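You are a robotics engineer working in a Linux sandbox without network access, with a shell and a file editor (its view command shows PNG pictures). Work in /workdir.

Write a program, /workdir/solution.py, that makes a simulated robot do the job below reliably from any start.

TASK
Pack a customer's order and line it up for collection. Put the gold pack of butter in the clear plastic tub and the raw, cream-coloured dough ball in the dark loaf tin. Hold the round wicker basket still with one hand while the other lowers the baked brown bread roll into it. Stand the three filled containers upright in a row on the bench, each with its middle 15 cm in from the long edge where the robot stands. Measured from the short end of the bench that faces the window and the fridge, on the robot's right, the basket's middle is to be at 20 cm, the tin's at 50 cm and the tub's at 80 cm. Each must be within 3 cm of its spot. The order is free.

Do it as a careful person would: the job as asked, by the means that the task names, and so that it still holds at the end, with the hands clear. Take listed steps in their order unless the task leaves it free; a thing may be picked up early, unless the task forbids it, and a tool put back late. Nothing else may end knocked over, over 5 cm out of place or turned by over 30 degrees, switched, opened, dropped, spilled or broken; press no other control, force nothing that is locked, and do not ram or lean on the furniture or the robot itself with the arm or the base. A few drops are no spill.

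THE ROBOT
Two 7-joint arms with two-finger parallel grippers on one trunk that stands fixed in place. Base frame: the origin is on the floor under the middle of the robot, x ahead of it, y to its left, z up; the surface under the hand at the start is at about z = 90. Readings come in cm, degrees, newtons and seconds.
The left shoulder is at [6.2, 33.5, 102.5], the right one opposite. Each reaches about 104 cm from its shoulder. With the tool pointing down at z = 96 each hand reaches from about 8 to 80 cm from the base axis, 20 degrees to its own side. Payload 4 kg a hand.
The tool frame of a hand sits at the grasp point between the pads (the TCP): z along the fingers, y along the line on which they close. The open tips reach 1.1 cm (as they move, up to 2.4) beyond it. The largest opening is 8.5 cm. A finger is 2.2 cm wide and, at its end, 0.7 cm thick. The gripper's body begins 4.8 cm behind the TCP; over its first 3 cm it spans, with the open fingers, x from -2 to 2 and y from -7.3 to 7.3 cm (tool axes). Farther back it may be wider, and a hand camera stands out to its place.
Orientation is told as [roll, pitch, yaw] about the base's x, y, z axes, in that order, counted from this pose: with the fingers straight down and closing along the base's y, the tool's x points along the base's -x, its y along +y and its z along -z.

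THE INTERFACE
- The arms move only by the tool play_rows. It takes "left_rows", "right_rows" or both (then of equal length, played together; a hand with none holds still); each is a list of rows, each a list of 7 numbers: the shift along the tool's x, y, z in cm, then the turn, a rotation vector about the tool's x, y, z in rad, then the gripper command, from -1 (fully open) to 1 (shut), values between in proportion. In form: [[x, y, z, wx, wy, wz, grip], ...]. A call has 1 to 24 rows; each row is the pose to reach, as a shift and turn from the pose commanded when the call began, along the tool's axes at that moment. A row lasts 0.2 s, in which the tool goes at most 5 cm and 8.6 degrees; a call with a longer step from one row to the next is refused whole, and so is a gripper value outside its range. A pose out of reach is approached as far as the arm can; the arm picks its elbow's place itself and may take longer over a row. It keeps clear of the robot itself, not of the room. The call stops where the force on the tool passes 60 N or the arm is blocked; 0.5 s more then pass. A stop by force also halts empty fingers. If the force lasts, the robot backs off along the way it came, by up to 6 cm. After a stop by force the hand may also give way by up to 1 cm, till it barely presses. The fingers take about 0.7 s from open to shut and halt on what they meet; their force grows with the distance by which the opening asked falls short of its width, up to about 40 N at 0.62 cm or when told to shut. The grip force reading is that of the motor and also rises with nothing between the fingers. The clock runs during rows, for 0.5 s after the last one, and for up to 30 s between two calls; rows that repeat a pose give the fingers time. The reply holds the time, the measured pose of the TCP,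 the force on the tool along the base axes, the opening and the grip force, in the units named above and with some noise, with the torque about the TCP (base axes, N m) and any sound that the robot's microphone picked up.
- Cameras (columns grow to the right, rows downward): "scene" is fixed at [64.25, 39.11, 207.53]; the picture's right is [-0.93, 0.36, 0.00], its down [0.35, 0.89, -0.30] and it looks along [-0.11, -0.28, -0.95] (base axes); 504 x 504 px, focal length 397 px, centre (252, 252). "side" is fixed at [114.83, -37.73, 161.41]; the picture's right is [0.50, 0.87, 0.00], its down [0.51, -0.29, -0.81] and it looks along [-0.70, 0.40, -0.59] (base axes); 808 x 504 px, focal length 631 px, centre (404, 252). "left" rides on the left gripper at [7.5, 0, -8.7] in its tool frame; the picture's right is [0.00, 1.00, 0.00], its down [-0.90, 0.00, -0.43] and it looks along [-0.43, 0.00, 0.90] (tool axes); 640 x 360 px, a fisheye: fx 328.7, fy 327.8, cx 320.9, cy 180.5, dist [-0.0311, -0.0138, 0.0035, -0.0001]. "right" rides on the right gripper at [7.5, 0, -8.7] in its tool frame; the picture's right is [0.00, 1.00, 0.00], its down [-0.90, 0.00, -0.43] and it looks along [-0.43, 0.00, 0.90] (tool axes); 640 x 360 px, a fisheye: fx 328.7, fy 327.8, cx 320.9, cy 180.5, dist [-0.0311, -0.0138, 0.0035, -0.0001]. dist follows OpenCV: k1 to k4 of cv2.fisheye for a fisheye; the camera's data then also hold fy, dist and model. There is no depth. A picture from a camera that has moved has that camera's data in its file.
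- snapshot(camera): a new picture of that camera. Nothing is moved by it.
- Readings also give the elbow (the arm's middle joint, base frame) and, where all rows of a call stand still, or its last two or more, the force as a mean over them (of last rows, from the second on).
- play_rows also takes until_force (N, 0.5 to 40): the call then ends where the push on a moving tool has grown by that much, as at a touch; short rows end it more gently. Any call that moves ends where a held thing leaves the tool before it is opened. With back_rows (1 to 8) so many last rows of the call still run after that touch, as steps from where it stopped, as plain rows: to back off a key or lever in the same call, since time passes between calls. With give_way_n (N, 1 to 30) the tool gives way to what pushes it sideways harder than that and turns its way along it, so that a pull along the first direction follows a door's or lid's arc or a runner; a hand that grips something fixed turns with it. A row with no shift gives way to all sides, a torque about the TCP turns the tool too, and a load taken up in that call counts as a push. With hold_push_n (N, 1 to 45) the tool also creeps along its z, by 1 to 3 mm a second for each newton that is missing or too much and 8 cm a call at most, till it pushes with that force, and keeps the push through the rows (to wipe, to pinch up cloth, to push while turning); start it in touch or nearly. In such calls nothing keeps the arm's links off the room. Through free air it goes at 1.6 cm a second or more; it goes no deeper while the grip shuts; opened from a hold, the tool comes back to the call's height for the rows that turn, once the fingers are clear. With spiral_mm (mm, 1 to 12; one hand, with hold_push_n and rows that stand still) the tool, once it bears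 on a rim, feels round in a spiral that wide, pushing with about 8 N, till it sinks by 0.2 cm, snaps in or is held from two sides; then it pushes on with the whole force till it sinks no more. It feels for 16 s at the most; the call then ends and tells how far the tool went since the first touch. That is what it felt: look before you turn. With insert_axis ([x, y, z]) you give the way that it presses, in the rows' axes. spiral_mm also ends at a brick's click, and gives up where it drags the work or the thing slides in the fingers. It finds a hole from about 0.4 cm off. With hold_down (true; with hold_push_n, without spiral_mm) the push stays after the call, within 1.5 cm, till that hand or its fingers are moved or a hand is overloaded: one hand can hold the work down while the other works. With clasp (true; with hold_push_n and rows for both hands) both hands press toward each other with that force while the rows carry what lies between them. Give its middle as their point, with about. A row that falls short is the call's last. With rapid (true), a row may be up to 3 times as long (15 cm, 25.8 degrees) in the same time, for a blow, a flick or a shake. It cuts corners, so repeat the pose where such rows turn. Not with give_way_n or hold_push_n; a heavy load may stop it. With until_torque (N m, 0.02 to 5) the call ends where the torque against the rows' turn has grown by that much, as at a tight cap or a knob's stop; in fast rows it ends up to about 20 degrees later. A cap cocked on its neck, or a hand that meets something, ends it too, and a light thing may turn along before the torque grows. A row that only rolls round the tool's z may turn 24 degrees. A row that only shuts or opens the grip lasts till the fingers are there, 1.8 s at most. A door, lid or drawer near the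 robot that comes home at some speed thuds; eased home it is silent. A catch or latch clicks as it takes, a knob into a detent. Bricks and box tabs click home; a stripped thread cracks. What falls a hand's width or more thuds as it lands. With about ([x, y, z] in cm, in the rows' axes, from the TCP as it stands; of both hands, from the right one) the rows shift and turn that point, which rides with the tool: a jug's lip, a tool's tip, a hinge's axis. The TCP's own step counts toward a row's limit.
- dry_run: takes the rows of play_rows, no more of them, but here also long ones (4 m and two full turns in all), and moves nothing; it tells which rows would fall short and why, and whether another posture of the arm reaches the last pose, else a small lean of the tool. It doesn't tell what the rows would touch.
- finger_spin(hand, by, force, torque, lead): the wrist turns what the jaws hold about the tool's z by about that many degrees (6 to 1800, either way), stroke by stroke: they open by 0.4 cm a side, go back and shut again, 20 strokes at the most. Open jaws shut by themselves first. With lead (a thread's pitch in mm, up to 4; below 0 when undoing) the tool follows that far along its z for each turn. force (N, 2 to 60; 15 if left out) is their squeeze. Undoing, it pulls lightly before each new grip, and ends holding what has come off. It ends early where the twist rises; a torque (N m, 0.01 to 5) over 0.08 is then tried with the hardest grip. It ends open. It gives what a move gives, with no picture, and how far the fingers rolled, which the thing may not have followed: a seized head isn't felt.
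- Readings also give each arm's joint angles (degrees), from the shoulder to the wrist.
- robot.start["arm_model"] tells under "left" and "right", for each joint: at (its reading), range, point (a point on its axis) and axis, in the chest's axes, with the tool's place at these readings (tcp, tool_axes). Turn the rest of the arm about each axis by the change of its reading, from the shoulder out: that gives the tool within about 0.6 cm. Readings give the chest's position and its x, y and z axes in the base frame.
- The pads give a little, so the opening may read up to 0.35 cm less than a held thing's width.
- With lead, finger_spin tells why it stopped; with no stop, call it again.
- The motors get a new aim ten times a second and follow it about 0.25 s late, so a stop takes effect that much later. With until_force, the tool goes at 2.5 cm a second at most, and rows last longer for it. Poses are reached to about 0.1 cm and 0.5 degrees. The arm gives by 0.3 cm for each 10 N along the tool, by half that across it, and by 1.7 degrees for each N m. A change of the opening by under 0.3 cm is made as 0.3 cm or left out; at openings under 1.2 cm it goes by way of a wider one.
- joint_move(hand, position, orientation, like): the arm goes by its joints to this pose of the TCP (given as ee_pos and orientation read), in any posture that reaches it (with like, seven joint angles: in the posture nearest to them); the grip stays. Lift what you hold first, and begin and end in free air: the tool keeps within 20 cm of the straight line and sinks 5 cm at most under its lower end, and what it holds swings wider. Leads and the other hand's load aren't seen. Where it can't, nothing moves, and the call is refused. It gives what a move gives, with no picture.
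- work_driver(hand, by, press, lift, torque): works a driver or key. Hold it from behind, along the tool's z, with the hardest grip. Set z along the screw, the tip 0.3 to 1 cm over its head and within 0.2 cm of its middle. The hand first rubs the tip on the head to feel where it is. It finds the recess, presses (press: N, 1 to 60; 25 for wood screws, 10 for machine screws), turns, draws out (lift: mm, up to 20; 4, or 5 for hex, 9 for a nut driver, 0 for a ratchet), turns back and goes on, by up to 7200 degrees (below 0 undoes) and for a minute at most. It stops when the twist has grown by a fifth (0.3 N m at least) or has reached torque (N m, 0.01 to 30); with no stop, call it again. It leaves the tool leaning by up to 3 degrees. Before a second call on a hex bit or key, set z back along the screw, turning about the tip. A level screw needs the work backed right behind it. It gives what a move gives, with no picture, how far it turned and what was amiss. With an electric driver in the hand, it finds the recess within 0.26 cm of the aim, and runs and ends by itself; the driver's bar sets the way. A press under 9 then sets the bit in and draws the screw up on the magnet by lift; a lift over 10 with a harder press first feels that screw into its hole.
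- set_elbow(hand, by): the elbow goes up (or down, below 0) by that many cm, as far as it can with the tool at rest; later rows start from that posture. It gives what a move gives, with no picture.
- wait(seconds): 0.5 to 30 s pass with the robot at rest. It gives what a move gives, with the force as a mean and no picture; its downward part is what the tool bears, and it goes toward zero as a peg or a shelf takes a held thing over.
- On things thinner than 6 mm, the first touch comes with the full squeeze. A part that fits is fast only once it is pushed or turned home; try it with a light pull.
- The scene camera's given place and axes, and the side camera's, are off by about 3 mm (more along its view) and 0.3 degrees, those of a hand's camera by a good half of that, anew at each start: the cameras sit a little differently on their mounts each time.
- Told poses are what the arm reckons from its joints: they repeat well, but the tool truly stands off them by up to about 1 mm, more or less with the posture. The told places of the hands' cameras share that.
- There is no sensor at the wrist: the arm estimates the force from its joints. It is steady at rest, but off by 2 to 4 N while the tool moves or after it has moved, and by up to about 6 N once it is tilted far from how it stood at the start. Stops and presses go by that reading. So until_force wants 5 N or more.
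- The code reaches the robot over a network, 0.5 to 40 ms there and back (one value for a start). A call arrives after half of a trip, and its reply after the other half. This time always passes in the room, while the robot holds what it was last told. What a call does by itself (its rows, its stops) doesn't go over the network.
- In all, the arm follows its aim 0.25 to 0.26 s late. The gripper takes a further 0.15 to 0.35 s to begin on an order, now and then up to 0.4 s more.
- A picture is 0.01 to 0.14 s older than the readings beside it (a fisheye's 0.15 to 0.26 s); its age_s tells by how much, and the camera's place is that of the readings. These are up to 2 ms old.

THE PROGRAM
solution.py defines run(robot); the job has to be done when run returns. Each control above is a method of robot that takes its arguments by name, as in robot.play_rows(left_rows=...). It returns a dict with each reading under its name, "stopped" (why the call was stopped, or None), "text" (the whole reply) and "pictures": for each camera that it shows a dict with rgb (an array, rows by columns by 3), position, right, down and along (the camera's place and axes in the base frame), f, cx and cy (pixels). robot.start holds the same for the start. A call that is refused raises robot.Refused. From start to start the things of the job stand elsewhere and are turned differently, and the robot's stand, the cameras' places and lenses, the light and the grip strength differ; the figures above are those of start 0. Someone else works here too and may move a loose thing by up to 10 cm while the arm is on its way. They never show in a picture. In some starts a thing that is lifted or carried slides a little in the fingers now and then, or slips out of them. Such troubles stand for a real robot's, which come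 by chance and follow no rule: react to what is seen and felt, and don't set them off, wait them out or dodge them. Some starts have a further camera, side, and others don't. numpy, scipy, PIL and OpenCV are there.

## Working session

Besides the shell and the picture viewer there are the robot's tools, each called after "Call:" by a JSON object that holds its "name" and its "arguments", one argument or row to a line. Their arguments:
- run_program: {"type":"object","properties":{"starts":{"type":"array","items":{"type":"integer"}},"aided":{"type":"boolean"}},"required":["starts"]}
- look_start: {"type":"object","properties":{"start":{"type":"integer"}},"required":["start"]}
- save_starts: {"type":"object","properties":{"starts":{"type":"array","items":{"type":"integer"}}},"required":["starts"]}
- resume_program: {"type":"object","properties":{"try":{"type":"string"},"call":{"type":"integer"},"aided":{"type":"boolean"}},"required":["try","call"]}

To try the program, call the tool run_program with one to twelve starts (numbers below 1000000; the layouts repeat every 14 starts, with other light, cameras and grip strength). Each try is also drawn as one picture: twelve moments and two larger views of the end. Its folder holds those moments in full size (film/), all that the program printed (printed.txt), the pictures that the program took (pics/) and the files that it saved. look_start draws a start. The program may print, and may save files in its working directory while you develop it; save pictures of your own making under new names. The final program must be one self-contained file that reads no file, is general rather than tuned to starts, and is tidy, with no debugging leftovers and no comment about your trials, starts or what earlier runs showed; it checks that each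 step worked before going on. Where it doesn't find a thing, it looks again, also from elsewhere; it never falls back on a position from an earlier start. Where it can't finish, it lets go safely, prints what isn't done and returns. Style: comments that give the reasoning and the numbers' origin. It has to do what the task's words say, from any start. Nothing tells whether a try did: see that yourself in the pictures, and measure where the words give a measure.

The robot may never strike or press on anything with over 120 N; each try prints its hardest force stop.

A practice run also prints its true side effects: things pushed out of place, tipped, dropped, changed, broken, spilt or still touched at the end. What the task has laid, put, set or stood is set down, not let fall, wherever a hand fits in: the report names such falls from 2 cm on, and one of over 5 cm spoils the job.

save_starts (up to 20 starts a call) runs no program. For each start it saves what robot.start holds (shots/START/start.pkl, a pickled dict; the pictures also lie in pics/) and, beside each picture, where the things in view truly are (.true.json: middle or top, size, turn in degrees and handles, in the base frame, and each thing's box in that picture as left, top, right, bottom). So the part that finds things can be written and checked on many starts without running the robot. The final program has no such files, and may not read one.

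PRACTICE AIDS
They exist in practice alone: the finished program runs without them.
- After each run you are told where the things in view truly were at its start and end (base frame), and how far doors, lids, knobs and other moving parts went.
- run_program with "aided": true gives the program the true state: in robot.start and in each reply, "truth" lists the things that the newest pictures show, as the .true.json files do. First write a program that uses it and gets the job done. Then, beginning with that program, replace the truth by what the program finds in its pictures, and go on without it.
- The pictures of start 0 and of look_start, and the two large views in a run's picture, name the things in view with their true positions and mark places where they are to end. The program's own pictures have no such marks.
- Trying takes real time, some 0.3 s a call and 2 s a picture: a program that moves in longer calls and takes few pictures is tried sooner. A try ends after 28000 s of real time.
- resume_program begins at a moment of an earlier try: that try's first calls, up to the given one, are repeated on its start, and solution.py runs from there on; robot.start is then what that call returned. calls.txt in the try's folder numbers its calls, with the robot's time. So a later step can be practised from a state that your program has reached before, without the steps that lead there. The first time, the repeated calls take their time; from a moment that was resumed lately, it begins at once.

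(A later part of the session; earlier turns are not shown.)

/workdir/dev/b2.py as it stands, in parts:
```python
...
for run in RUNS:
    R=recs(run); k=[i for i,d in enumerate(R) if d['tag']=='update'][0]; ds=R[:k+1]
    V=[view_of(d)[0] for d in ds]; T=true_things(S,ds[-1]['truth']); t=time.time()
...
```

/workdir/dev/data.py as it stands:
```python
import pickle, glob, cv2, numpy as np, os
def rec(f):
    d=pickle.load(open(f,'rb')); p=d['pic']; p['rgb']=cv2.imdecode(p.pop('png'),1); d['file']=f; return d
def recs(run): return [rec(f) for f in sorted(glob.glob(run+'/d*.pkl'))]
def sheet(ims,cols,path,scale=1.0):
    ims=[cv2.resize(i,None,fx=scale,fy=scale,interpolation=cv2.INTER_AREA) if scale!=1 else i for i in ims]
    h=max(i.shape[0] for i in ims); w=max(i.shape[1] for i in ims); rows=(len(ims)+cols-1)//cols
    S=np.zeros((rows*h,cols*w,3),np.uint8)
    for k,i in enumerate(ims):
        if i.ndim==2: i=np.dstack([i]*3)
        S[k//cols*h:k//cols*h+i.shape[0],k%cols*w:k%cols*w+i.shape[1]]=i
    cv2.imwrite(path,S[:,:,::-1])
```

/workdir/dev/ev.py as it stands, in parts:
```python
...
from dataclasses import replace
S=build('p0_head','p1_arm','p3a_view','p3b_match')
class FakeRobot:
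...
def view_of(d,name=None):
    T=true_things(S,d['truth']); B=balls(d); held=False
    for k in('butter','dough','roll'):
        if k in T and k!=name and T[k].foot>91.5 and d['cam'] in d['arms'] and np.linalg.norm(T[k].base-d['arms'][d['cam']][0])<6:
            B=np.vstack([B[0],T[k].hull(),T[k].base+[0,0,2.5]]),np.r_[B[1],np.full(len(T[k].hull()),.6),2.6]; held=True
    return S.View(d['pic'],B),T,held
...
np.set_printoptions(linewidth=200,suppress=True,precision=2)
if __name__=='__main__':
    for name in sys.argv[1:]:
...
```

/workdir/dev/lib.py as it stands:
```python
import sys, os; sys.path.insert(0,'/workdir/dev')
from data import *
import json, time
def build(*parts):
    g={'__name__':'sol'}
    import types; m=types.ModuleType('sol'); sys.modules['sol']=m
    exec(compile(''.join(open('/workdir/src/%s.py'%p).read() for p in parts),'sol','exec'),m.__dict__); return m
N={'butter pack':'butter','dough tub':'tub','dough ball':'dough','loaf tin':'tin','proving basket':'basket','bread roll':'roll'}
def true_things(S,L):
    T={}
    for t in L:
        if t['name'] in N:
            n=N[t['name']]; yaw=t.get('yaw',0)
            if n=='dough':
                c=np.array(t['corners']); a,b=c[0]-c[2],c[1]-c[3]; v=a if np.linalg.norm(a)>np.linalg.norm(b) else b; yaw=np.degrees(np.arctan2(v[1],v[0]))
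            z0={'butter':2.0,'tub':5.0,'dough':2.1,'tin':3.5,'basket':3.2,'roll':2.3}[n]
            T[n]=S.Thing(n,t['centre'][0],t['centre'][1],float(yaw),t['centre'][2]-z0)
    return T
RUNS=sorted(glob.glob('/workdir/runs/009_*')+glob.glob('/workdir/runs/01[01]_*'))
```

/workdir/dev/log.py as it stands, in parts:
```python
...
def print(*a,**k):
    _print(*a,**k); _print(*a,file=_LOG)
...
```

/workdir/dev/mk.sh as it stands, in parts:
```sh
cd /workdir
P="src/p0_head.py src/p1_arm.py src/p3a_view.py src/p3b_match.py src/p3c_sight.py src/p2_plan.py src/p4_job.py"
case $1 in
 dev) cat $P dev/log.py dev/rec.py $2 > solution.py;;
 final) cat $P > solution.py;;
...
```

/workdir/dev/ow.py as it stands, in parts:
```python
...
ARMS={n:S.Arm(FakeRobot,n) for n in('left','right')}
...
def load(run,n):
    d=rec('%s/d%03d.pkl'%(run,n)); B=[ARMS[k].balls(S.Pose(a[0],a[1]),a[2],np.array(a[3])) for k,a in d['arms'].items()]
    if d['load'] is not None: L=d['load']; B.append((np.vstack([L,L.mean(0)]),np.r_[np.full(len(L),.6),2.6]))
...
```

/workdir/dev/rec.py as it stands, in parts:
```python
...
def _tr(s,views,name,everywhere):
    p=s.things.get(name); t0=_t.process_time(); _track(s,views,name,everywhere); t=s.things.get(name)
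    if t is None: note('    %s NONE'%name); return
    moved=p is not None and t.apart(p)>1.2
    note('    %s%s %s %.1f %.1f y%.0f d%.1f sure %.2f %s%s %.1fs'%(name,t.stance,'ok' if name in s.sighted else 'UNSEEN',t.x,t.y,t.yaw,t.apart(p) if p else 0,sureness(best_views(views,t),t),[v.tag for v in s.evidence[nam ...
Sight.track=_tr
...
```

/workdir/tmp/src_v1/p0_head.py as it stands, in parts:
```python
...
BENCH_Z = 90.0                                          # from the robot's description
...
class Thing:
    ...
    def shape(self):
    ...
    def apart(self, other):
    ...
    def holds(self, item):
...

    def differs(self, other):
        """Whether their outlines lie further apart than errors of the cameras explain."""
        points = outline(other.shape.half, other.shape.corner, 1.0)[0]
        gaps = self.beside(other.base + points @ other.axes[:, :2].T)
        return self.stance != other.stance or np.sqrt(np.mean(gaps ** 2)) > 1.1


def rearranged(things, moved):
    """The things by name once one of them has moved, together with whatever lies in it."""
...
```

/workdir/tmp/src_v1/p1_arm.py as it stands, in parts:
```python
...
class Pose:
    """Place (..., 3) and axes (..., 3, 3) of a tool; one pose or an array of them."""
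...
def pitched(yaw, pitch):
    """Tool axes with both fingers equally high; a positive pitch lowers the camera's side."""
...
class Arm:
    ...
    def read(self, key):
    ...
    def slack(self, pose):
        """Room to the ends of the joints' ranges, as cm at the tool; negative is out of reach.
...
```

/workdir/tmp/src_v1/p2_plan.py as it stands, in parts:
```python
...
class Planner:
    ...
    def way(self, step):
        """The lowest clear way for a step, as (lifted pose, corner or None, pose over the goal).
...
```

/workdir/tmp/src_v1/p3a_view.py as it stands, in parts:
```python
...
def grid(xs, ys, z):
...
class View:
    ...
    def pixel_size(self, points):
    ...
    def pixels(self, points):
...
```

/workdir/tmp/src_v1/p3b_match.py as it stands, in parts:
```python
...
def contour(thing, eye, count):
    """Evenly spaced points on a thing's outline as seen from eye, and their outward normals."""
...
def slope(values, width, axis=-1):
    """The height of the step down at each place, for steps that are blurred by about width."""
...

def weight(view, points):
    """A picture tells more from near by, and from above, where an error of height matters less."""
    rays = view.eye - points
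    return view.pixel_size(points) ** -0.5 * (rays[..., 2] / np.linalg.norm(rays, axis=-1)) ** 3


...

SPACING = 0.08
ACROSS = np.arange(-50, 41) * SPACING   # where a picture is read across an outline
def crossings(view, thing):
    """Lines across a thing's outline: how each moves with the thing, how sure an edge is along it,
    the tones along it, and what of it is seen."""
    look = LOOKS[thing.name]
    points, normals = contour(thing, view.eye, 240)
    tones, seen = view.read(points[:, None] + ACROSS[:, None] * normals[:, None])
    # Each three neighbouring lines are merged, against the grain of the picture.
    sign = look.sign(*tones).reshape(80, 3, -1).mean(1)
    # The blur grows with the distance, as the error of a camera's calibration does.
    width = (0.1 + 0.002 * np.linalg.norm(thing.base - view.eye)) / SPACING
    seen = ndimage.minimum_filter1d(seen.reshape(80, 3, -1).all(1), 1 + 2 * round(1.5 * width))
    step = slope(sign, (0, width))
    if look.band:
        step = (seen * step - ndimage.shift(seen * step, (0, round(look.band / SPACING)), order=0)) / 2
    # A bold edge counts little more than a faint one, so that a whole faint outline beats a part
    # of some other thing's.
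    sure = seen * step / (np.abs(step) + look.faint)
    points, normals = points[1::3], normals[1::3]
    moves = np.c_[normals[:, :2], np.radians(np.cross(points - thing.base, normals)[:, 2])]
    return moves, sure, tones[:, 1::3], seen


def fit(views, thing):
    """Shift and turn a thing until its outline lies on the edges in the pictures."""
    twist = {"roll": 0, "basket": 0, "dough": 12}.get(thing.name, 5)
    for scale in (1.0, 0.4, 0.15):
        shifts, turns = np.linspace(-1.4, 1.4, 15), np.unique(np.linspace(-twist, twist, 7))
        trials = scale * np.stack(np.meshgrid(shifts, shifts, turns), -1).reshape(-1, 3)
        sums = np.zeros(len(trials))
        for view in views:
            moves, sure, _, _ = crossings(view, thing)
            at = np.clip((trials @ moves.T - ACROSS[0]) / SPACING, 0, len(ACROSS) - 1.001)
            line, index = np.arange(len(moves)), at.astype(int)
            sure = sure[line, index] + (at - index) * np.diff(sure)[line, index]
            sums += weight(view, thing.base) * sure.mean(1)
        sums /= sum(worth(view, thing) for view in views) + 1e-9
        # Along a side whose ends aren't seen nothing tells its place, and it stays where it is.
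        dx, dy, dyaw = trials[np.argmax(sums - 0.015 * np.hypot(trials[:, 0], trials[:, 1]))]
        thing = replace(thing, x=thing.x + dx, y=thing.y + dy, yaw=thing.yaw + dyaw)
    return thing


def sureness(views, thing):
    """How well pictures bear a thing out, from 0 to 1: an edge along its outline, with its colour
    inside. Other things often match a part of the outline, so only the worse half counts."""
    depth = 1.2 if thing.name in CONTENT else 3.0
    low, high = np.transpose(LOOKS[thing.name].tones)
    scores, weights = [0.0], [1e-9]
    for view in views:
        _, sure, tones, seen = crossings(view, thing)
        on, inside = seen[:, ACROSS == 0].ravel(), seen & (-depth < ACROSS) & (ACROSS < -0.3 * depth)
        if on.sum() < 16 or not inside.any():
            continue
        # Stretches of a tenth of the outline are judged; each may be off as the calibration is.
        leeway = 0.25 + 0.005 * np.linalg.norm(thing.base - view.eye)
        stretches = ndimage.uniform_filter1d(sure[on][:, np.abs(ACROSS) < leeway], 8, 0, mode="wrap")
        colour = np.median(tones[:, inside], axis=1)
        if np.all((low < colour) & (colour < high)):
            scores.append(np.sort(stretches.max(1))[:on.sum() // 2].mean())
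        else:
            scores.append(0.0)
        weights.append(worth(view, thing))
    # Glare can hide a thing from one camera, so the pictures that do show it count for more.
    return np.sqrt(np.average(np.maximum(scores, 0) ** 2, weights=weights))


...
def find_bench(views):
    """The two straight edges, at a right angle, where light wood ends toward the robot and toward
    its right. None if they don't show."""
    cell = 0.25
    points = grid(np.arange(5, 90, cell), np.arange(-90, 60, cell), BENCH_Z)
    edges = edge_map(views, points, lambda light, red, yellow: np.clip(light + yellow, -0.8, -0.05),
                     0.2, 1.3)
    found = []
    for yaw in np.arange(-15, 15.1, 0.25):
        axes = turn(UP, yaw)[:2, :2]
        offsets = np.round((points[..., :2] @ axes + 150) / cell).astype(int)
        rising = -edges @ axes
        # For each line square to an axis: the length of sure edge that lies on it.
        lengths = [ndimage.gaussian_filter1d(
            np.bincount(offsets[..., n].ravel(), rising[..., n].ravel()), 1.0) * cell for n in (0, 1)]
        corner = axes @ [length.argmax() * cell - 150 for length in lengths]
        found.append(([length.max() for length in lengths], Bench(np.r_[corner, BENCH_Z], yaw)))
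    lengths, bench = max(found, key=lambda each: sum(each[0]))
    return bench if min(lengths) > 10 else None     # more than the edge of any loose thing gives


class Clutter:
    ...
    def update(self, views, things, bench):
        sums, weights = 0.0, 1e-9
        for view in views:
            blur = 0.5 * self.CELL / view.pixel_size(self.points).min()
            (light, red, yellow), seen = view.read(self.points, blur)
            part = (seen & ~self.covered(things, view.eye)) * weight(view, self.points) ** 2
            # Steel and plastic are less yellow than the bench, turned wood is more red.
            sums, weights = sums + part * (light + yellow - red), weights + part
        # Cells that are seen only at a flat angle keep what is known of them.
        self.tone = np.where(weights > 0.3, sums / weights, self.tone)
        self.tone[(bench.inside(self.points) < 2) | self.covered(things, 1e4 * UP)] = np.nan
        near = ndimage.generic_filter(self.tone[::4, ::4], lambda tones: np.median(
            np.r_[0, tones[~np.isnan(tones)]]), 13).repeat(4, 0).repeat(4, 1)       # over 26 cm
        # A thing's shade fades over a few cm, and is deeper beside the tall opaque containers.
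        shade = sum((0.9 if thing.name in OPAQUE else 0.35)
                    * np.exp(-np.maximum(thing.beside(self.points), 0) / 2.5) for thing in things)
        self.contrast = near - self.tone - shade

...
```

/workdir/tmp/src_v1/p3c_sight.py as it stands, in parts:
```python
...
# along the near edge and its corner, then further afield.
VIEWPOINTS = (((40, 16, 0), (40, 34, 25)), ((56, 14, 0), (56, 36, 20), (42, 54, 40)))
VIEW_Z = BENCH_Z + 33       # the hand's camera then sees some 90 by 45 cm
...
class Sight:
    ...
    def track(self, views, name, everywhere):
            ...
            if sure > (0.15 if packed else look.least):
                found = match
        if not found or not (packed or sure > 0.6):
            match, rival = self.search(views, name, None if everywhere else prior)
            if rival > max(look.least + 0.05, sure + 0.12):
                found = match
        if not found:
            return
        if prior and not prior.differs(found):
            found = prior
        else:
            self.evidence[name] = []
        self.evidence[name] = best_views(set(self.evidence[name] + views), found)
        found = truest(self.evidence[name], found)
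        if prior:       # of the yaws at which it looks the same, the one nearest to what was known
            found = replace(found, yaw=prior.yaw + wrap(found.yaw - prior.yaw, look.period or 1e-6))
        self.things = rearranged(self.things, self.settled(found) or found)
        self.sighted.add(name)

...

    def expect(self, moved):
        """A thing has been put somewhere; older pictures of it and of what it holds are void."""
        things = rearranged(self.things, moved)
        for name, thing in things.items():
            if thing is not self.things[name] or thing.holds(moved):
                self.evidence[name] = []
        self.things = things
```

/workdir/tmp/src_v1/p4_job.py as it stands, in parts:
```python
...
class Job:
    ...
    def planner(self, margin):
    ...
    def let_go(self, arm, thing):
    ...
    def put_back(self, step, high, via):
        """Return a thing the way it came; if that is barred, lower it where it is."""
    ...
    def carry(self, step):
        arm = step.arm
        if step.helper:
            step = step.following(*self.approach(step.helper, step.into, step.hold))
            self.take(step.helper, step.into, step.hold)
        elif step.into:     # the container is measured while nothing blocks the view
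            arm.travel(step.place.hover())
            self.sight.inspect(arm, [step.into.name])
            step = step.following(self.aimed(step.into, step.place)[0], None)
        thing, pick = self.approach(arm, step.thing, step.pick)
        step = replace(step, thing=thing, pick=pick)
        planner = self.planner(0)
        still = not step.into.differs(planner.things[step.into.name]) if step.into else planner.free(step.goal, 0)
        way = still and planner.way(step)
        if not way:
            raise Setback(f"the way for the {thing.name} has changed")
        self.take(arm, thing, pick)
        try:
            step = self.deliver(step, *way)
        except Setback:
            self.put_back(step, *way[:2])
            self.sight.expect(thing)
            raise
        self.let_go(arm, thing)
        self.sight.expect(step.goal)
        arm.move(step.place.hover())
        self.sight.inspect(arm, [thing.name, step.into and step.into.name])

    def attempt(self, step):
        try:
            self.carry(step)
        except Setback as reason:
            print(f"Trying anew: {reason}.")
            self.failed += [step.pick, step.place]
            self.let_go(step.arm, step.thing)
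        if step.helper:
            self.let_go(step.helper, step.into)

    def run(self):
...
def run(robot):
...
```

```bash
cd /workdir && python3 - <<'EOF'
p='src/p3b_match.py'; s=open(p).read()
a=s.index('def weight(view, points):'); b=s.index('SPACING = 0.08')
s=s[:a]+'''def clarity(view, points):
    """A picture shows a place the better the nearer it is, and the more from above."""
    rays = view.eye - points
    return view.pixel_size(points) ** -0.5 * (rays[..., 2] / np.linalg.norm(rays, axis=-1)) ** 3


def precision(view, points, normals):
    """One over the squared error that is to be expected of an edge's place in a picture.

    A camera is off by up to 0.3 degrees and a few mm. Where the line of sight slants across the
    edge this grows, and an error of the edge's height is added."""
    rays = view.eye - points
    slant = (rays * normals).sum(-1) / rays[..., 2]
    camera = CAL[0] + CAL[1] * np.linalg.norm(rays, axis=-1)
    return 1 / (camera ** 2 * (1 + slant ** 2) + (CAL[2] * slant) ** 2)


CAL = [0.12, 0.005, 0.5, 0.015]
def worth(view, thing):
    """How well a picture tells a thing's place; under a third of the outline is of no use."""
    points, normals = contour(thing, view.eye, 40)
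    shown = view.read(points[None])[1][0]
    return np.mean(shown * precision(view, points, normals)) if shown.mean() > 0.35 else 0.0


def best_views(views, thing):
    """The few pictures that tell most about a thing. Those from one place share their errors, so
    only one of them is taken: among equals the first."""
    best = []
    for value, view in sorted(((worth(view, thing), view) for view in views), key=lambda each: -each[0]):
        if value > 0 and all(np.linalg.norm(view.eye - other.eye) > 3 for other in best):
            best.append(view)
    return best[:5]


'''+s[b:]
s=s.replace('''    """Lines across a thing's outline: how each moves with the thing, how sure an edge is along it,
    the tones along it, and what of it is seen."""''','''    """Lines across a thing's outline: their places and directions, how sure an edge is along each,
    the tones along it, and what of it is seen."""''')
s=s.replace('''    points, normals = points[1::3], normals[1::3]
    moves = np.c_[normals[:, :2], np.radians(np.cross(points - thing.base, normals)[:, 2])]
    return moves, sure, tones[:, 1::3], seen''','''    return points[1::3], normals[1::3], sure, tones[:, 1::3], seen''')
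s=s.replace('''            moves, sure, _, _ = crossings(view, thing)
''','''            points, normals, sure, _, _ = crossings(view, thing)
            moves = np.c_[normals[:, :2], np.radians(np.cross(points - thing.base, normals)[:, 2])]
''')
s=s.replace("sums += weight(view, thing.base) * sure.mean(1)","sums += (sure * precision(view, points, normals)).mean(1)")
s=s.replace("sums - 0.015 *","sums - CAL[3] *")
s=s.replace("_, sure, tones, seen = crossings(view, thing)","_, _, sure, tones, seen = crossings(view, thing)")
s=s.replace("weights.append(worth(view, thing))","weights.append(clarity(view, thing.base) * on.mean())")
s=s.replace("weight(view, points)","clarity(view, points)").replace("weight(view, self.points)","clarity(view, self.points)")
open(p,'w').write(s)
EOF
grep -n "weight(" src/*.py
cat > dev/h1.py <<'EOF'
# error of the fused estimate at each inspect moment: old code vs new with several settings
from lib import *
import types
from dataclasses import replace
import ev
def build2(d):
    m=types.ModuleType('sol'); sys.modules['sol']=m
    exec(compile(''.join(open('/workdir/%s/%s.py'%(d,p)).read() for p in('p0_head','p1_arm','p3a_view','p3b_match')),'sol','exec'),m.__dict__); return m
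O=build2('tmp/src_v1'); S=build2('src'); ev.S=S
SETS=eval(sys.argv[1]) if len(sys.argv)>1 else [S.CAL]
def job(run):
    R=recs(run); V=[]; out=[]; rng=np.random.default_rng(1)
    for d in R:
        v,T,held=ev.view_of(d); v.screens=[T[k] for k in S.OPAQUE if k in T]; V.append((v,T)); n=d['name']
        if d['tag']!='inspect' or n not in T or (run.endswith('start6') and int(d['file'][-7:-4])>42): continue
        t=T[n]
        if n=='dough' and t.foot<90.3: t=replace(t,yaw=-24.)
        same=[v for v,U in V if n in U and U[n].apart(t)<.15 and abs(U[n].foot-t.foot)<.4 and (n in S.SOFT or abs(U[n].yaw-t.yaw)<1)]
        g=replace(t,x=t.x+rng.uniform(-.8,.8),y=t.y+rng.uniform(-.8,.8),yaw=t.yaw+rng.uniform(-3,3)); a=d['arms'][d['cam']][1]; row=[]
        for M,c in [(O,None)]+[(S,c) for c in SETS]:
            if c: S.CAL[:]=c
            m=M.fit(M.best_views(same[::-1],g),g); e=m.base-t.base
            row.append([e@a[:,0],e@a[:,1],np.hypot(*e[:2]),(m.yaw-t.yaw)*(n in('tub','tin','butter'))])
        out.append((n+('*' if t.foot>90.3 else ''),d['file'][14:],np.array(row)))
    return out
if __name__=='__main__':
    import multiprocessing as mp; cv2.setNumThreads(1); np.set_printoptions(linewidth=200,suppress=True,precision=2)
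    A=[o for r in mp.Pool(2).imap(job,RUNS) for o in r]; pickle.dump(A,open('/workdir/tmp/h1.pkl','wb'))
    for n in sorted({a[0] for a in A}):
        E=np.array([a[2] for a in A if a[0]==n]); print(n,len(E))
        for k in range(E.shape[1]): print('   ',k,'rms tx ty d yaw',np.sqrt((E[:,k]**2).mean(0)),'max',np.abs(E[:,k]).max(0))
EOF
cd dev && export OMP_NUM_THREADS=1 OPENBLAS_NUM_THREADS=1 && time python3 h1.py "[[.12,.005,.5,.015],[.12,.005,.5,.006],[.12,.005,1.,.006],[.05,.005,.25,.006]]"
```

```text
basket 95
    0 rms tx ty d yaw [0.22 0.22 0.32 0.  ] max [0.57 0.53 0.63 0.  ]
    1 rms tx ty d yaw [0.21 0.16 0.27 0.  ] max [0.47 0.53 0.57 0.  ]
    2 rms tx ty d yaw [0.21 0.16 0.27 0.  ] max [0.47 0.53 0.57 0.  ]
    3 rms tx ty d yaw [0.2  0.16 0.26 0.  ] max [0.45 0.53 0.57 0.  ]
    4 rms tx ty d yaw [0.22 0.17 0.28 0.  ] max [0.5  0.53 0.57 0.  ]
butter 42
    0 rms tx ty d yaw [0.2  0.26 0.32 3.19] max [0.53 0.93 0.93 5.87]
    1 rms tx ty d yaw [0.15 0.12 0.19 1.49] max [0.36 0.32 0.36 3.8 ]
    2 rms tx ty d yaw [0.15 0.12 0.19 1.5 ] max [0.36 0.32 0.36 3.8 ]
    3 rms tx ty d yaw [0.14 0.13 0.19 1.47] max [0.31 0.32 0.34 3.8 ]
    4 rms tx ty d yaw [0.16 0.12 0.2  1.51] max [0.3  0.32 0.35 3.8 ]
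butter* 18
    0 rms tx ty d yaw [0.19 0.16 0.25 1.53] max [0.39 0.38 0.45 3.23]
    1 rms tx ty d yaw [0.19 0.16 0.25 1.5 ] max [0.47 0.38 0.52 3.23]
    2 rms tx ty d yaw [0.19 0.16 0.25 1.49] max [0.47 0.38 0.52 3.23]
    3 rms tx ty d yaw [0.19 0.17 0.25 1.46] max [0.47 0.39 0.52 3.23]
    4 rms tx ty d yaw [0.19 0.16 0.25 1.5 ] max [0.47 0.38 0.52 3.23]
dough 38
    0 rms tx ty d yaw [0.33 0.17 0.4  0.  ] max [0.62 0.47 0.77 0.  ]
    1 rms tx ty d yaw [0.29 0.1  0.33 0.  ] max [0.59 0.31 0.65 0.  ]
    2 rms tx ty d yaw [0.3  0.1  0.34 0.  ] max [0.59 0.31 0.65 0.  ]
    3 rms tx ty d yaw [0.29 0.1  0.33 0.  ] max [0.45 0.33 0.52 0.  ]
    4 rms tx ty d yaw [0.3  0.1  0.34 0.  ] max [0.62 0.33 0.69 0.  ]
dough* 19
    0 rms tx ty d yaw [0.48 0.75 0.91 0.  ] max [0.85 1.01 1.26 0.  ]
    1 rms tx ty d yaw [0.77 0.93 1.24 0.  ] max [1.88 1.64 2.32 0.  ]
    2 rms tx ty d yaw [0.76 0.95 1.24 0.  ] max [1.88 1.64 2.34 0.  ]
    3 rms tx ty d yaw [0.74 0.94 1.22 0.  ] max [2.01 1.55 2.29 0.  ]
    4 rms tx ty d yaw [0.77 0.96 1.25 0.  ] max [1.88 1.59 2.34 0.  ]
roll 38
    0 rms tx ty d yaw [0.17 0.15 0.24 0.  ] max [0.32 0.35 0.43 0.  ]
    1 rms tx ty d yaw [0.16 0.1  0.2  0.  ] max [0.32 0.21 0.38 0.  ]
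    2 rms tx ty d yaw [0.16 0.1  0.2  0.  ] max [0.33 0.21 0.41 0.  ]
    3 rms tx ty d yaw [0.18 0.11 0.22 0.  ] max [0.38 0.23 0.43 0.  ]
    4 rms tx ty d yaw [0.17 0.1  0.21 0.  ] max [0.31 0.26 0.36 0.  ]
roll* 19
    0 rms tx ty d yaw [0.32 0.23 0.43 0.  ] max [0.51 0.4  0.66 0.  ]
    1 rms tx ty d yaw [0.44 0.2  0.58 0.  ] max [1.27 0.37 1.65 0.  ]
    2 rms tx ty d yaw [0.44 0.2  0.58 0.  ] max [1.27 0.37 1.65 0.  ]
    3 rms tx ty d yaw [0.41 0.21 0.55 0.  ] max [1.27 0.38 1.65 0.  ]
    4 rms tx ty d yaw [0.43 0.2  0.56 0.  ] max [1.27 0.38 1.65 0.  ]
tin 94
    0 rms tx ty d yaw [0.29 0.19 0.35 0.44] max [1.28 0.47 1.32 1.29]
    1 rms tx ty d yaw [0.26 0.16 0.31 0.4 ] max [1.53 0.44 1.56 0.93]
    2 rms tx ty d yaw [0.48 0.17 0.51 0.4 ] max [1.88 0.44 1.89 0.93]
    3 rms tx ty d yaw [0.46 0.17 0.49 0.39] max [2.2  0.45 2.2  0.93]
    4 rms tx ty d yaw [0.43 0.17 0.47 0.4 ] max [1.67 0.44 1.68 0.93]
tub 103
    0 rms tx ty d yaw [0.16 0.21 0.27 0.83] max [0.54 0.68 0.7  2.34]
    1 rms tx ty d yaw [0.14 0.15 0.21 0.61] max [0.36 0.48 0.52 1.84]
    2 rms tx ty d yaw [0.14 0.15 0.21 0.61] max [0.36 0.48 0.52 1.5 ]
    3 rms tx ty d yaw [0.15 0.15 0.21 0.6 ] max [0.37 0.5  0.53 1.56]
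    4 rms tx ty d yaw [0.14 0.15 0.21 0.62] max [0.36 0.48 0.52 1.84]
real	1m44.214s
user	3m9.608s
sys	0m3.059s
```

```bash
cd /workdir && python3 - <<'EOF'
p='src/p3b_match.py'; s=open(p).read()
s=s.replace("CAL[0] + CAL[1] *","0.12 + 0.005 *").replace("CAL[2] * slant","0.7 * slant").replace("CAL = [0.12, 0.005, 0.5, 0.015]\n","").replace("CAL[3] *","0.015 *")
open(p,'w').write(s)
EOF
cat > dev/b4.py <<'EOF'
from ow import *
import ev; ev.S=S
def prof(v,c,axis):
    off=np.arange(-4,4.01,.1)
    if axis==1: P=S.grid(np.arange(c[0]+3,c[0]+55,.5),c[1]+off,90.)
    else: P=S.grid(c[0]+off,np.arange(c[1]+3,c[1]+100,.5),90.).transpose(1,0,2)
    (l,r,y),seen=v.read(np.ascontiguousarray(P)); ok=seen.all(1)
    if ok.sum()<10: return None
    s=np.clip(l+y,-.8,-.05)[ok]; g=-S.slope(s,(0,2)); m=g.mean(0)
    return '%s %+.1f(n%d e%.0f)'%(v.tag,off[m.argmax()],ok.sum(),v.eye[axis]-c[axis]),np.median((l+y)[ok],0)
for run,c in (('012_start60',(30,-56)),):
    V=[load('/workdir/runs/'+run,n)[1] for n in range(1,9)]
    for axis in (0,1):
        for v in V:
            p=prof(v,c,axis)
            if p: print(axis,p[0],p[1][20:65:2])
for run in RUNS:
    R=[rec(f) for f in sorted(glob.glob(run+'/d*.pkl'))[:6]]; k=[i for i,d in enumerate(R) if d['tag']=='update'][-1]; ds=R[:k+1]; c=np.round(ds[0]['bench'])
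    V=[]
    for d in ds: v=ev.view_of(d)[0]; v.tag=d['cam'][:2]; V.append(v)
    for axis in (0,1): print(run[14:],'xy'[axis],[p[0] for p in (prof(v,c,axis) for v in V) if p])
EOF
cd dev && python3 b4.py
```

```text
0 001le +0.3(n99 e2) [-0.54 -0.57 -0.64 -0.67 -0.59 -0.54 -0.53 -0.53 -0.52 -0.51 -0.48 -0.39 -0.2  -0.05  0.01  0.02  0.03  0.02  0.02  0.02  0.02  0.02  0.02]
0 002le +0.5(n18 e3) [-0.86 -0.86 -0.86 -0.86 -0.88 -0.95 -1.05 -0.96 -0.87 -0.87 -0.87 -0.82 -0.6  -0.24 -0.03  0.03  0.03  0.02  0.02  0.02  0.02  0.01  0.01]
0 003ri +0.1(n115 e3) [-0.64 -0.69 -0.84 -0.77 -0.66 -0.6  -0.6  -0.59 -0.59 -0.57 -0.47 -0.2   0.    0.04  0.05  0.05  0.05  0.05  0.05  0.04  0.04  0.04  0.04]
0 004ri +0.4(n37 e3) [-0.55 -0.55 -0.56 -0.57 -0.58 -0.63 -0.79 -0.68 -0.57 -0.53 -0.51 -0.46 -0.28 -0.07 -0.07 -0.08 -0.08 -0.08 -0.09 -0.11 -0.1  -0.11 -0.14]
0 005sc -0.4(n194 e47) [-0.8  -0.8  -0.8  -0.81 -0.8  -0.79 -0.77 -0.66 -0.36 -0.15 -0.09 -0.08 -0.07 -0.06 -0.06 -0.06 -0.06 -0.06 -0.06 -0.06 -0.05 -0.06 -0.06]
0 006si -0.7(n194 e96) [-1.49 -1.48 -1.47 -1.42 -1.19 -0.85 -0.52 -0.23 -0.11 -0.05 -0.03 -0.02 -0.03 -0.02 -0.02 -0.02 -0.02 -0.02 -0.02 -0.02 -0.01 -0.01 -0.  ]
0 007le +0.4(n46 e-6) [-0.98 -0.92 -0.78 -0.75 -0.75 -0.75 -0.73 -0.71 -0.67 -0.64 -0.59 -0.53 -0.34 -0.09  0.03  0.05  0.04  0.04  0.04  0.04  0.04  0.03  0.03]
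0 008ri +0.3(n65 e-6) [-0.84 -0.5  -0.49 -0.49 -0.6  -0.59 -0.47 -0.51 -0.66 -0.61 -0.59 -0.44 -0.14  0.01  0.04  0.04  0.04  0.04  0.04  0.04  0.03  0.03  0.03]
1 001le +0.8(n63 e72) [-1.06 -1.03 -1.   -0.95 -0.91 -0.9  -0.89 -0.87 -0.86 -0.82 -0.79 -0.75 -0.66 -0.56 -0.45 -0.33 -0.21 -0.12 -0.04  0.    0.04  0.06  0.07]
1 003ri +1.3(n76 e40) [-0.38 -0.48 -0.53 -0.43 -0.36 -0.35 -0.35 -0.34 -0.34 -0.34 -0.34 -0.34 -0.34 -0.33 -0.32 -0.3  -0.27 -0.14  0.01  0.08  0.1   0.12  0.12]
1 004ri +1.1(n92 e25) [-0.41 -0.41 -0.4  -0.4  -0.41 -0.41 -0.41 -0.41 -0.41 -0.41 -0.41 -0.4  -0.41 -0.39 -0.38 -0.29 -0.1   0.04  0.08  0.09  0.09  0.09  0.09]
1 005sc -0.3(n66 e72) [-0.52 -0.52 -0.52 -0.53 -0.53 -0.52 -0.49 -0.44 -0.32 -0.13 -0.01  0.02  0.03  0.04  0.04  0.04  0.04  0.04  0.04  0.04  0.04  0.04  0.03]
1 006si -0.3(n48 e51) [-0.55 -0.55 -0.55 -0.55 -0.54 -0.54 -0.53 -0.49 -0.38 -0.11  0.03  0.06  0.07  0.08  0.08  0.08  0.08  0.08  0.08  0.08  0.08  0.08  0.08]
1 008ri +1.0(n81 e23) [-0.36 -0.36 -0.37 -0.37 -0.37 -0.38 -0.37 -0.37 -0.37 -0.37 -0.37 -0.38 -0.38 -0.37 -0.33 -0.21 -0.01  0.09  0.12  0.12  0.13  0.12  0.12]
009_start1 x ['le -0.1(n28 e8)', 'ri +0.8(n32 e8)', 'ri +0.3(n31 e8)', 'sc +0.0(n158 e29)']
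009_start1 y ['le -0.1(n41 e77)', 'ri +0.6(n85 e45)', 'ri +0.1(n76 e30)', 'sc +0.1(n104 e59)']
010_start12 x ['le +0.1(n28 e8)', 'le +0.0(n12 e8)', 'ri +0.1(n27 e8)', 'ri -0.1(n10 e8)', 'sc +0.4(n174 e36)']
010_start12 y ['le +0.0(n69 e67)', 'ri +0.4(n79 e35)', 'ri +0.5(n104 e20)', 'sc +0.4(n104 e77)']
010_start13 x ['le +0.4(n97 e2)', 'le +0.2(n18 e3)', 'ri +0.1(n112 e3)', 'ri -0.1(n36 e3)', 'sc -0.5(n194 e44)']
010_start13 y ['le +1.0(n65 e72)', 'ri +0.6(n75 e40)', 'ri -0.1(n88 e25)', 'sc +0.5(n53 e25)']
010_start2 x ['le +0.0(n186 e-3)', 'le +0.0(n39 e-2)', 'ri +0.4(n194 e-3)', 'ri -0.1(n59 e-2)', 'sc +0.3(n194 e31)']
010_start2 y ['le +1.0(n68 e72)', 'ri +0.2(n67 e40)', 'ri -0.6(n89 e25)', 'sc +0.1(n104 e73)']
010_start7 x ['le +0.1(n176 e-3)', 'le +0.1(n29 e-2)', 'ri +0.1(n194 e-3)', 'ri -0.2(n68 e-2)', 'sc +0.8(n194 e24)']
010_start7 y ['le +0.7(n61 e77)', 'ri +0.5(n67 e45)', 'ri +0.3(n65 e30)', 'sc +0.6(n104 e76)']
010_start8 x ['le +0.2(n29 e8)', 'ri -0.1(n28 e8)', 'ri -0.1(n21 e8)', 'sc +0.3(n168 e43)']
010_start8 y ['le +1.1(n53 e72)', 'ri +0.4(n86 e40)', 'ri +0.4(n89 e25)', 'sc +0.3(n104 e63)']
010_start9 x ['le +0.3(n91 e3)', 'ri +0.4(n115 e3)', 'ri +0.0(n47 e3)', 'sc -0.1(n194 e36)']
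010_start9 y ['le +0.1(n50 e77)', 'ri +0.6(n75 e45)', 'ri +0.5(n70 e30)', 'sc +0.2(n104 e61)']Traceback (most recent call last):
  File "/workdir/dev/b4.py", line 18, in <module>
    R=[rec(f) for f in sorted(glob.glob(run+'/d*.pkl'))[:6]]; k=[i for i,d in enumerate(R) if d['tag']=='update'][-1]; ds=R[:k+1]; c=np.round(ds[0]['bench'])
                                                                ~~~~~~~~~~~~~~~~~~~~~~~~~~~~~~~~~~~~~~~~~~~~~~~~~^^^^
IndexError: list index out of range
```

Call:
{"name": "save_starts", "arguments": {
  "starts": [60]
}}

```text
shots/60: start.pkl, pics/000_scene.true.json, pics/000_right.true.json, pics/000_left.true.json, pics/000_side.true.json
```

```bash
cd /workdir && for s in 0 4 18 32 46 60; do python3 - <<EOF
import json,glob
f=glob.glob('shots/$s/**/*scene.true.json',recursive=True)
if f:
    J=json.load(open(f[0])); J=J if isinstance(J,list) else J.get('things',J)
    print($s,[(t['name'],[round(c,1) for c in (t.get('centre') or t.get('top'))[:2]]) for t in J])
EOF
done
```

```text
0 [('butter pack', [47.1, 59.6]), ('dough tub', [63.3, 31.8]), ('bench top', [91.0, 53.0]), ('dough ball', [73.2, -7.9]), ('loaf tin', [52.5, -2.7]), ('proving basket', [57.0, -23.0]), ('bread roll', [39.7, -31.1])]
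4 [('butter pack', [45.4, 35.1]), ('dough tub', [66.2, 26.2]), ('dough ball', [78.2, -12.9]), ('loaf tin', [54.8, -1.1]), ('proving basket', [57.4, -25.2]), ('bread roll', [36.1, -39.9])]
18 [('butter pack', [45.4, 35.1]), ('dough tub', [66.2, 26.2]), ('bench top', [96.0, 48.0]), ('dough ball', [78.2, -12.9]), ('loaf tin', [54.8, -1.1]), ('proving basket', [57.4, -25.2]), ('bread roll', [36.1, -39.9])]
32 [('butter pack', [45.4, 35.1]), ('dough tub', [66.2, 26.2]), ('bench top', [96.0, 48.0]), ('dough ball', [78.2, -12.9]), ('loaf tin', [54.8, -1.1]), ('proving basket', [57.4, -25.2]), ('bread roll', [36.1, -39.9])]
46 [('butter pack', [45.4, 35.1]), ('dough tub', [66.2, 26.2]), ('dough ball', [78.2, -12.9]), ('loaf tin', [54.8, -1.1]), ('proving basket', [57.4, -25.2]), ('bread roll', [36.1, -39.9])]
60 [('butter pack', [45.4, 35.1]), ('dough tub', [66.2, 26.2]), ('dough ball', [78.2, -12.9]), ('loaf tin', [54.8, -1.1]), ('proving basket', [57.4, -25.2]), ('bread roll', [36.1, -39.9])]
```

```bash
cd /workdir && for s in 0 18 32 5 7; do python3 - <<EOF
import json,glob
for f in glob.glob('shots/$s/**/*.true.json',recursive=True):
    J=json.load(open(f)); J=J if isinstance(J,list) else J.get('things',J)
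    for t in J:
        if 'bench' in t['name']: print($s,f[-20:],t)
EOF
done 2>&1 | cut -c1-400; ls shots/60 shots/60/pics; cat runs/012_start60/printed.txt
```

```text
0 s/000_side.true.json {'name': 'bench top', 'top': [91.0, 53.0, 90.0], 'size': [124.0, 196.0], 'yaw': 180.0}
0 /000_scene.true.json {'name': 'bench top', 'top': [91.0, 53.0, 90.0], 'size': [124.0, 196.0], 'yaw': 180.0}
0 /000_right.true.json {'name': 'bench top', 'top': [91.0, 53.0, 90.0], 'size': [124.0, 196.0], 'yaw': 180.0}
0 s/000_left.true.json {'name': 'bench top', 'top': [91.0, 53.0, 90.0], 'size': [124.0, 196.0], 'yaw': 180.0}
18 s/000_side.true.json {'name': 'bench top', 'top': [96.0, 48.0, 90.0], 'size': [124.0, 196.0], 'yaw': 180.0}
18 /000_scene.true.json {'name': 'bench top', 'top': [96.0, 48.0, 90.0], 'size': [124.0, 196.0], 'yaw': 180.0}
18 /000_right.true.json {'name': 'bench top', 'top': [96.0, 48.0, 90.0], 'size': [124.0, 196.0], 'yaw': 180.0}
18 s/000_left.true.json {'name': 'bench top', 'top': [96.0, 48.0, 90.0], 'size': [124.0, 196.0], 'yaw': 180.0}
32 s/000_side.true.json {'name': 'bench top', 'top': [96.0, 48.0, 90.0], 'size': [124.0, 196.0], 'yaw': 180.0}
32 /000_scene.true.json {'name': 'bench top', 'top': [96.0, 48.0, 90.0], 'size': [124.0, 196.0], 'yaw': 180.0}
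32 /000_right.true.json {'name': 'bench top', 'top': [96.0, 48.0, 90.0], 'size': [124.0, 196.0], 'yaw': 180.0}
32 s/000_left.true.json {'name': 'bench top', 'top': [96.0, 48.0, 90.0], 'size': [124.0, 196.0], 'yaw': 180.0}
7 s/000_side.true.json {'name': 'bench top', 'top': [101.0, 43.0, 90.0], 'size': [124.0, 196.0], 'yaw': 180.0}
7 /000_scene.true.json {'name': 'bench top', 'top': [101.0, 43.0, 90.0], 'size': [124.0, 196.0], 'yaw': 180.0}
7 /000_right.true.json {'name': 'bench top', 'top': [101.0, 43.0, 90.0], 'size': [124.0, 196.0], 'yaw': 180.0}
7 s/000_left.true.json {'name': 'bench top', 'top': [101.0, 43.0, 90.0], 'size': [124.0, 196.0], 'yaw': 180.0}
shots/60:
pics
start.pkl

shots/60/pics:
000_left.json
000_left.png
000_left.true.json
000_right.json
000_right.png
000_right.true.json
000_scene.json
000_scene.png
000_scene.true.json
000_side.json
000_side.png
000_side.true.json
Trying anew: the hand met something on its way to the dough.
```

Call:
{"name": "look_start", "arguments": {
  "start": 60
}}

```text
time: 0.0
left_ee_pos: [35.03, 13.67, 119.17]
left_orientation: [-0.1, 0.0, -0.2]
left_wrist_force: [0.0, 0.0, 0.0]
left_wrist_torque: [0.0, 0.0, 0.0]
left_opening: 8.53
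left_finger_force: 0.0
left_joint angles: [20.0, 6.0, -15.6, 73.7, 1.6, 100.5, 145.0]
left_elbow: [10.21, 32.09, 144.29]
right_ee_pos: [34.03, -16.01, 123.0]
right_orientation: [0.1, -0.1, 0.0]
right_wrist_force: [0.0, 0.0, 0.0]
right_wrist_torque: [0.0, 0.0, 0.0]
right_opening: 8.53
right_finger_force: 0.1
right_joint angles: [26.8, 3.9, -4.7, 68.6, 0.3, 107.4, 148.7]
right_elbow: [8.71, -32.2, 144.51]
chest position: [-0.0, 0.01, 102.48]
chest axes: [[1.0, -0.0004, 0.0], [0.0004, 1.0, 0.0], [0.0, 0.0, 1.0]]
pictures: runs/014_start60/pics/000_scene.png, runs/014_start60/pics/000_right.png, runs/014_start60/pics/000_left.png, runs/014_start60/pics/000_side.png
```

View /workdir/runs/014_start60/pics/000_scene.png

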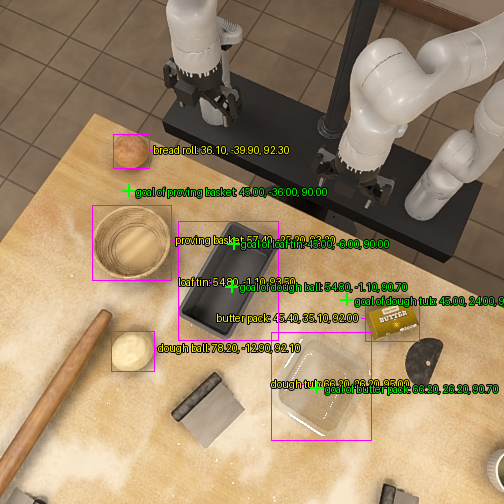

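```bash
cd /workdir && cat shots/60/pics/000_scene.true.json | head -c 2500; grep -n "bench" dev/stub.py | head
```

```text
{"time_s": 0.0, "things": [{"name": "butter pack", "centre": [45.4, 35.1, 92.0], "size": [10.0, 6.2, 4.0], "yaw": 135.0, "tilt": 0, "foot_top_z": [90.0, 94.0], "box": [365, 300, 419, 341]}, {"name": "dough tub", "centre": [66.2, 26.2, 95.0], "size": [17.6, 16.2, 10.0], "yaw": -4.0, "tilt": 0, "foot_top_z": [90.0, 100.0], "box": [271, 332, 371, 440]}, {"name": "dough ball", "centre": [78.2, -12.9, 92.1], "corners": [[78.2, -17.3, 91.6], [82.9, -13.8, 91.6], [78.8, -8.9, 90.9], [73.6, -12.3, 91.5]], "top_z": 94.8, "box": [111, 331, 154, 371]}, {"name": "loaf tin", "centre": [54.8, -1.1, 93.5], "size": [25.0, 13.0, 7.0], "yaw": 180.0, "tilt": 0, "foot_top_z": [90.0, 97.0], "box": [178, 221, 278, 340]}, {"name": "proving basket", "centre": [57.4, -25.2, 93.2], "size": [17.6, 17.2, 6.3], "yaw": 166.0, "tilt": 0, "foot_top_z": [90.0, 96.3], "box": [92, 205, 171, 280]}, {"name": "bread roll", "centre": [36.1, -39.9, 92.3], "corners": [[37.6, -44.1, 91.8], [40.4, -38.3, 91.7], [34.6, -35.9, 91.2], [31.9, -41.7, 91.6]], "top_z": 95.4, "box": [113, 134, 149, 168]}]}20:        s.bench=Bench(np.array([d.x-48.2,d.y-43.1,90.]),0.); s.clutter=TrueClutter(s.bench); s.n=0
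24:        pickle.dump(dict(pic=p,cam=cam,tag=tag,name=name,truth=r['truth'],bench=s.bench.corner,prior={k:(t.x,t.y,t.yaw) for k,t in s.things.items()},
```

```bash
cd /workdir && python3 - <<'EOF'
def sub(p,*pairs):
    s=open(p).read()
    for a,b in pairs:
        assert s.count(a)==1,(p,a,s.count(a)); s=s.replace(a,b)
    open(p,'w').write(s)
sub('src/p0_head.py',('''    def differs(self, other):
        """Whether their outlines lie further apart than errors of the cameras explain."""''','''    def differs(self, other, by):
        """Whether their outlines lie further apart than this, on the whole."""'''),("np.sqrt(np.mean(gaps ** 2)) > 1.1","np.sqrt(np.mean(gaps ** 2)) > by"))
sub('src/p3c_sight.py',("(((40, 16, 0), (40, 34, 25)),","(((40, 16, 0), (40, 48, 0)),"),
("""        if prior and not prior.differs(found):
            found = prior
        else:
            self.evidence[name] = []
        self.evidence[name] = best_views(set(self.evidence[name] + views), found)
""","""        # Older pictures still count unless it is further off than the errors of these explain.
        error = max(0.1, *(worth(view, found) for view in views)) ** -0.5
        if prior and not prior.differs(found, 0.6 + error):
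            found = prior
        else:
            self.evidence[name] = []
        self.evidence[name] = best_views(views + self.evidence[name], found)
"""))
sub('src/p3b_match.py',("""    points = grid(np.arange(5, 90, cell), np.arange(-90, 60, cell), BENCH_Z)
""","""    # Seen at a slant, the edges show as if they lay half a cm under the top.
    points = grid(np.arange(5, 90, cell), np.arange(-90, 60, cell), BENCH_Z - 0.5)
"""))
sub('src/p4_job.py',("not step.into.differs(planner.things[step.into.name])","not step.into.differs(planner.things[step.into.name], 1.1)"),
("""            self.put_back(step, *way[:2])
            self.sight.expect(thing)
""","""            self.put_back(step, *way[:2])
"""),
("""            self.let_go(step.arm, step.thing)
        if step.helper:""","""            self.let_go(step.arm, step.thing)
            self.sight.doubt(step.thing, step.into)
        if step.helper:"""))
sub('src/p3c_sight.py',('''    def expect(self, moved):
        """A thing has been put somewhere; older pictures of it and of what it holds are void."""
        things = rearranged(self.things, moved)
        for name, thing in things.items():
            if thing is not self.things[name] or thing.holds(moved):
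                self.evidence[name] = []
        self.things = things
''','''    def doubt(self, *touched):
        """Things have been handled, so older pictures of them and of what they hold are void."""
        for thing in filter(None, touched):
            for name, other in self.things.items():
                if name == thing.name or thing.holds(other):
                    self.evidence[name] = []

    def expect(self, moved):
        self.things = rearranged(self.things, moved)
'''))
sub('src/p4_job.py',("""        self.sight.expect(step.goal)
""","""        self.sight.expect(step.goal)
        self.sight.doubt(step.goal, step.into)
"""))
sub('dev/rec.py',("_N=[0]\n","""_N=[0]; _TRUTH={}
_NAMES={'butter pack':'butter','dough tub':'tub','dough ball':'dough','loaf tin':'tin','proving basket':'basket','bread roll':'roll'}
class _Spy:
    def __init__(s,r): s.__dict__['r']=r
    def __getattr__(s,k): return getattr(s.r,k)
    def snapshot(s,**k):
        x=s.r.snapshot(**k)
        for t in x.get('truth') or []:
            if t['name'] in _NAMES: _TRUTH[_NAMES[t['name']]]=t
        return x
def run(robot): Job(_Spy(robot)).run()
"""),("pickle.dump(dict(pic=p,","pickle.dump(dict(truth=list(_TRUTH.values()),pic=p,"),
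("' MOVED' if moved else '',","(' MOVED' if moved else '')+(' err %.1f %.1f z%.1f'%(t.x-_TRUTH[name]['centre'][0],t.y-_TRUTH[name]['centre'][1],_TRUTH[name]['centre'][2]) if name in _TRUTH else ''),"))
EOF
sed -i "s/k=\[i for i,d in enumerate(R) if d\['tag'\]=='update'\]\[0\]; ds=R\[:k+1\]/k=[i for i,d in enumerate(R) if d['tag']=='update'][0]; ds=R[:k+1]/" dev/b2.py
cd dev; cat > t2.py <<'EOF'
from ow import *
for n in (45,47,55,57):
    d,v,T=load('/workdir/runs/012_start60',n); t=S.fit([v],T['dough']); _,_,sure,tones,seen=S.crossings(v,t)
    print(n,np.median(tones[:,seen&(S.ACROSS>-3)&(S.ACROSS<-.9)],axis=1), d['pic']['rgb'][tuple(v.pixels(t.base+[0,0,4.8]).astype(int)[::-1])])
for a in ARMS.values():
    print([round(float(a.slack(S.Pose(np.array([x,a.side*y,S.VIEW_Z]),S.pitched(a.side*w,0)))),1) for V in S.VIEWPOINTS for x,y,w in V])
EOF
python3 t2.py; python3 b2.py
```

```text
45 [ 0.11 -0.05 -0.02] [248 241 202]
47 [ 0.04 -0.03  0.  ] [237 228 190]
55 [ 0.1  -0.05 -0.14] [255 255 230]
57 [ 0.1  -0.05 -0.03] [243 236 193]
[1.1, 1.0, -7.3, -3.1, -2.6]
[1.1, 1.0, -7.3, -3.1, -2.6]
009_start1 [ 25.   -61.25] [ 0.   -0.25] 0.0 spot err [0.25, 0.25, 0.25] 0.9s
010_start12 [ 25.25 -51.  ] [0.25 0.  ] 0.0 spot err [0.25, 0.25, 0.25] 0.6s
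010_start13 [ 29.51 -55.76] [-0.49  0.24] -0.5 spot err [0.33, 0.12, 0.24] 1.0s
010_start2 [ 35.  -56.5] [ 0.  -0.5] 0.0 spot err [0.5, 0.5, 0.5] 0.6s
010_start7 [ 35.25 -60.75] [0.25 0.25] 0.0 spot err [0.35, 0.35, 0.35] 0.8s
010_start8 [ 25. -56.] [0. 0.] 0.0 spot err [0.0, 0.0, 0.0] 0.7s
010_start9 [ 29.73 -60.88] [-0.27  0.12] -0.25 spot err [0.19, 0.07, 0.1] 0.6s
011_start10 [ 24.75 -56.25] [-0.25 -0.25] 0.0 spot err [0.35, 0.35, 0.35] 0.9s
011_start11 [ 25. -56.] [0. 0.] 0.0 spot err [0.0, 0.0, 0.0] 1.0s
011_start14 [ 24.75 -50.75] [-0.25  0.25] 0.0 spot err [0.35, 0.35, 0.35] 1.0s
011_start22 [ 24.5  -55.75] [-0.5   0.25] 0.0 spot err [0.56, 0.56, 0.56] 0.8s
011_start23 [ 29.73 -61.38] [-0.27 -0.38] -0.25 spot err [0.48, 0.45, 0.45] 0.8s
011_start3 [ 29.52 -55.51] [-0.48  0.49] -0.5 spot err [0.47, 0.36, 0.42] 0.8s
011_start35 [ 35.25 -61.  ] [0.25 0.  ] 0.0 spot err [0.25, 0.25, 0.25] 0.8s
011_start4 [ 30.25 -56.  ] [0.25 0.  ] 0.0 spot err [0.25, 0.25, 0.25] 0.9s
011_start47 [ 35.25 -61.25] [ 0.25 -0.25] 0.0 spot err [0.35, 0.35, 0.35] 0.9s
011_start5 [ 35.27 -60.85] [0.27 0.15] 0.25 spot err [0.28, 0.22, 0.23] 1.0s
011_start59 [ 29.76 -55.76] [-0.24  0.24] -0.5 spot err [0.12, 0.23, 0.47] 1.1s
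011_start6 [ 29.76 -55.63] [-0.24  0.37] -0.25 spot err [0.34, 0.3, 0.32] 0.8s
```

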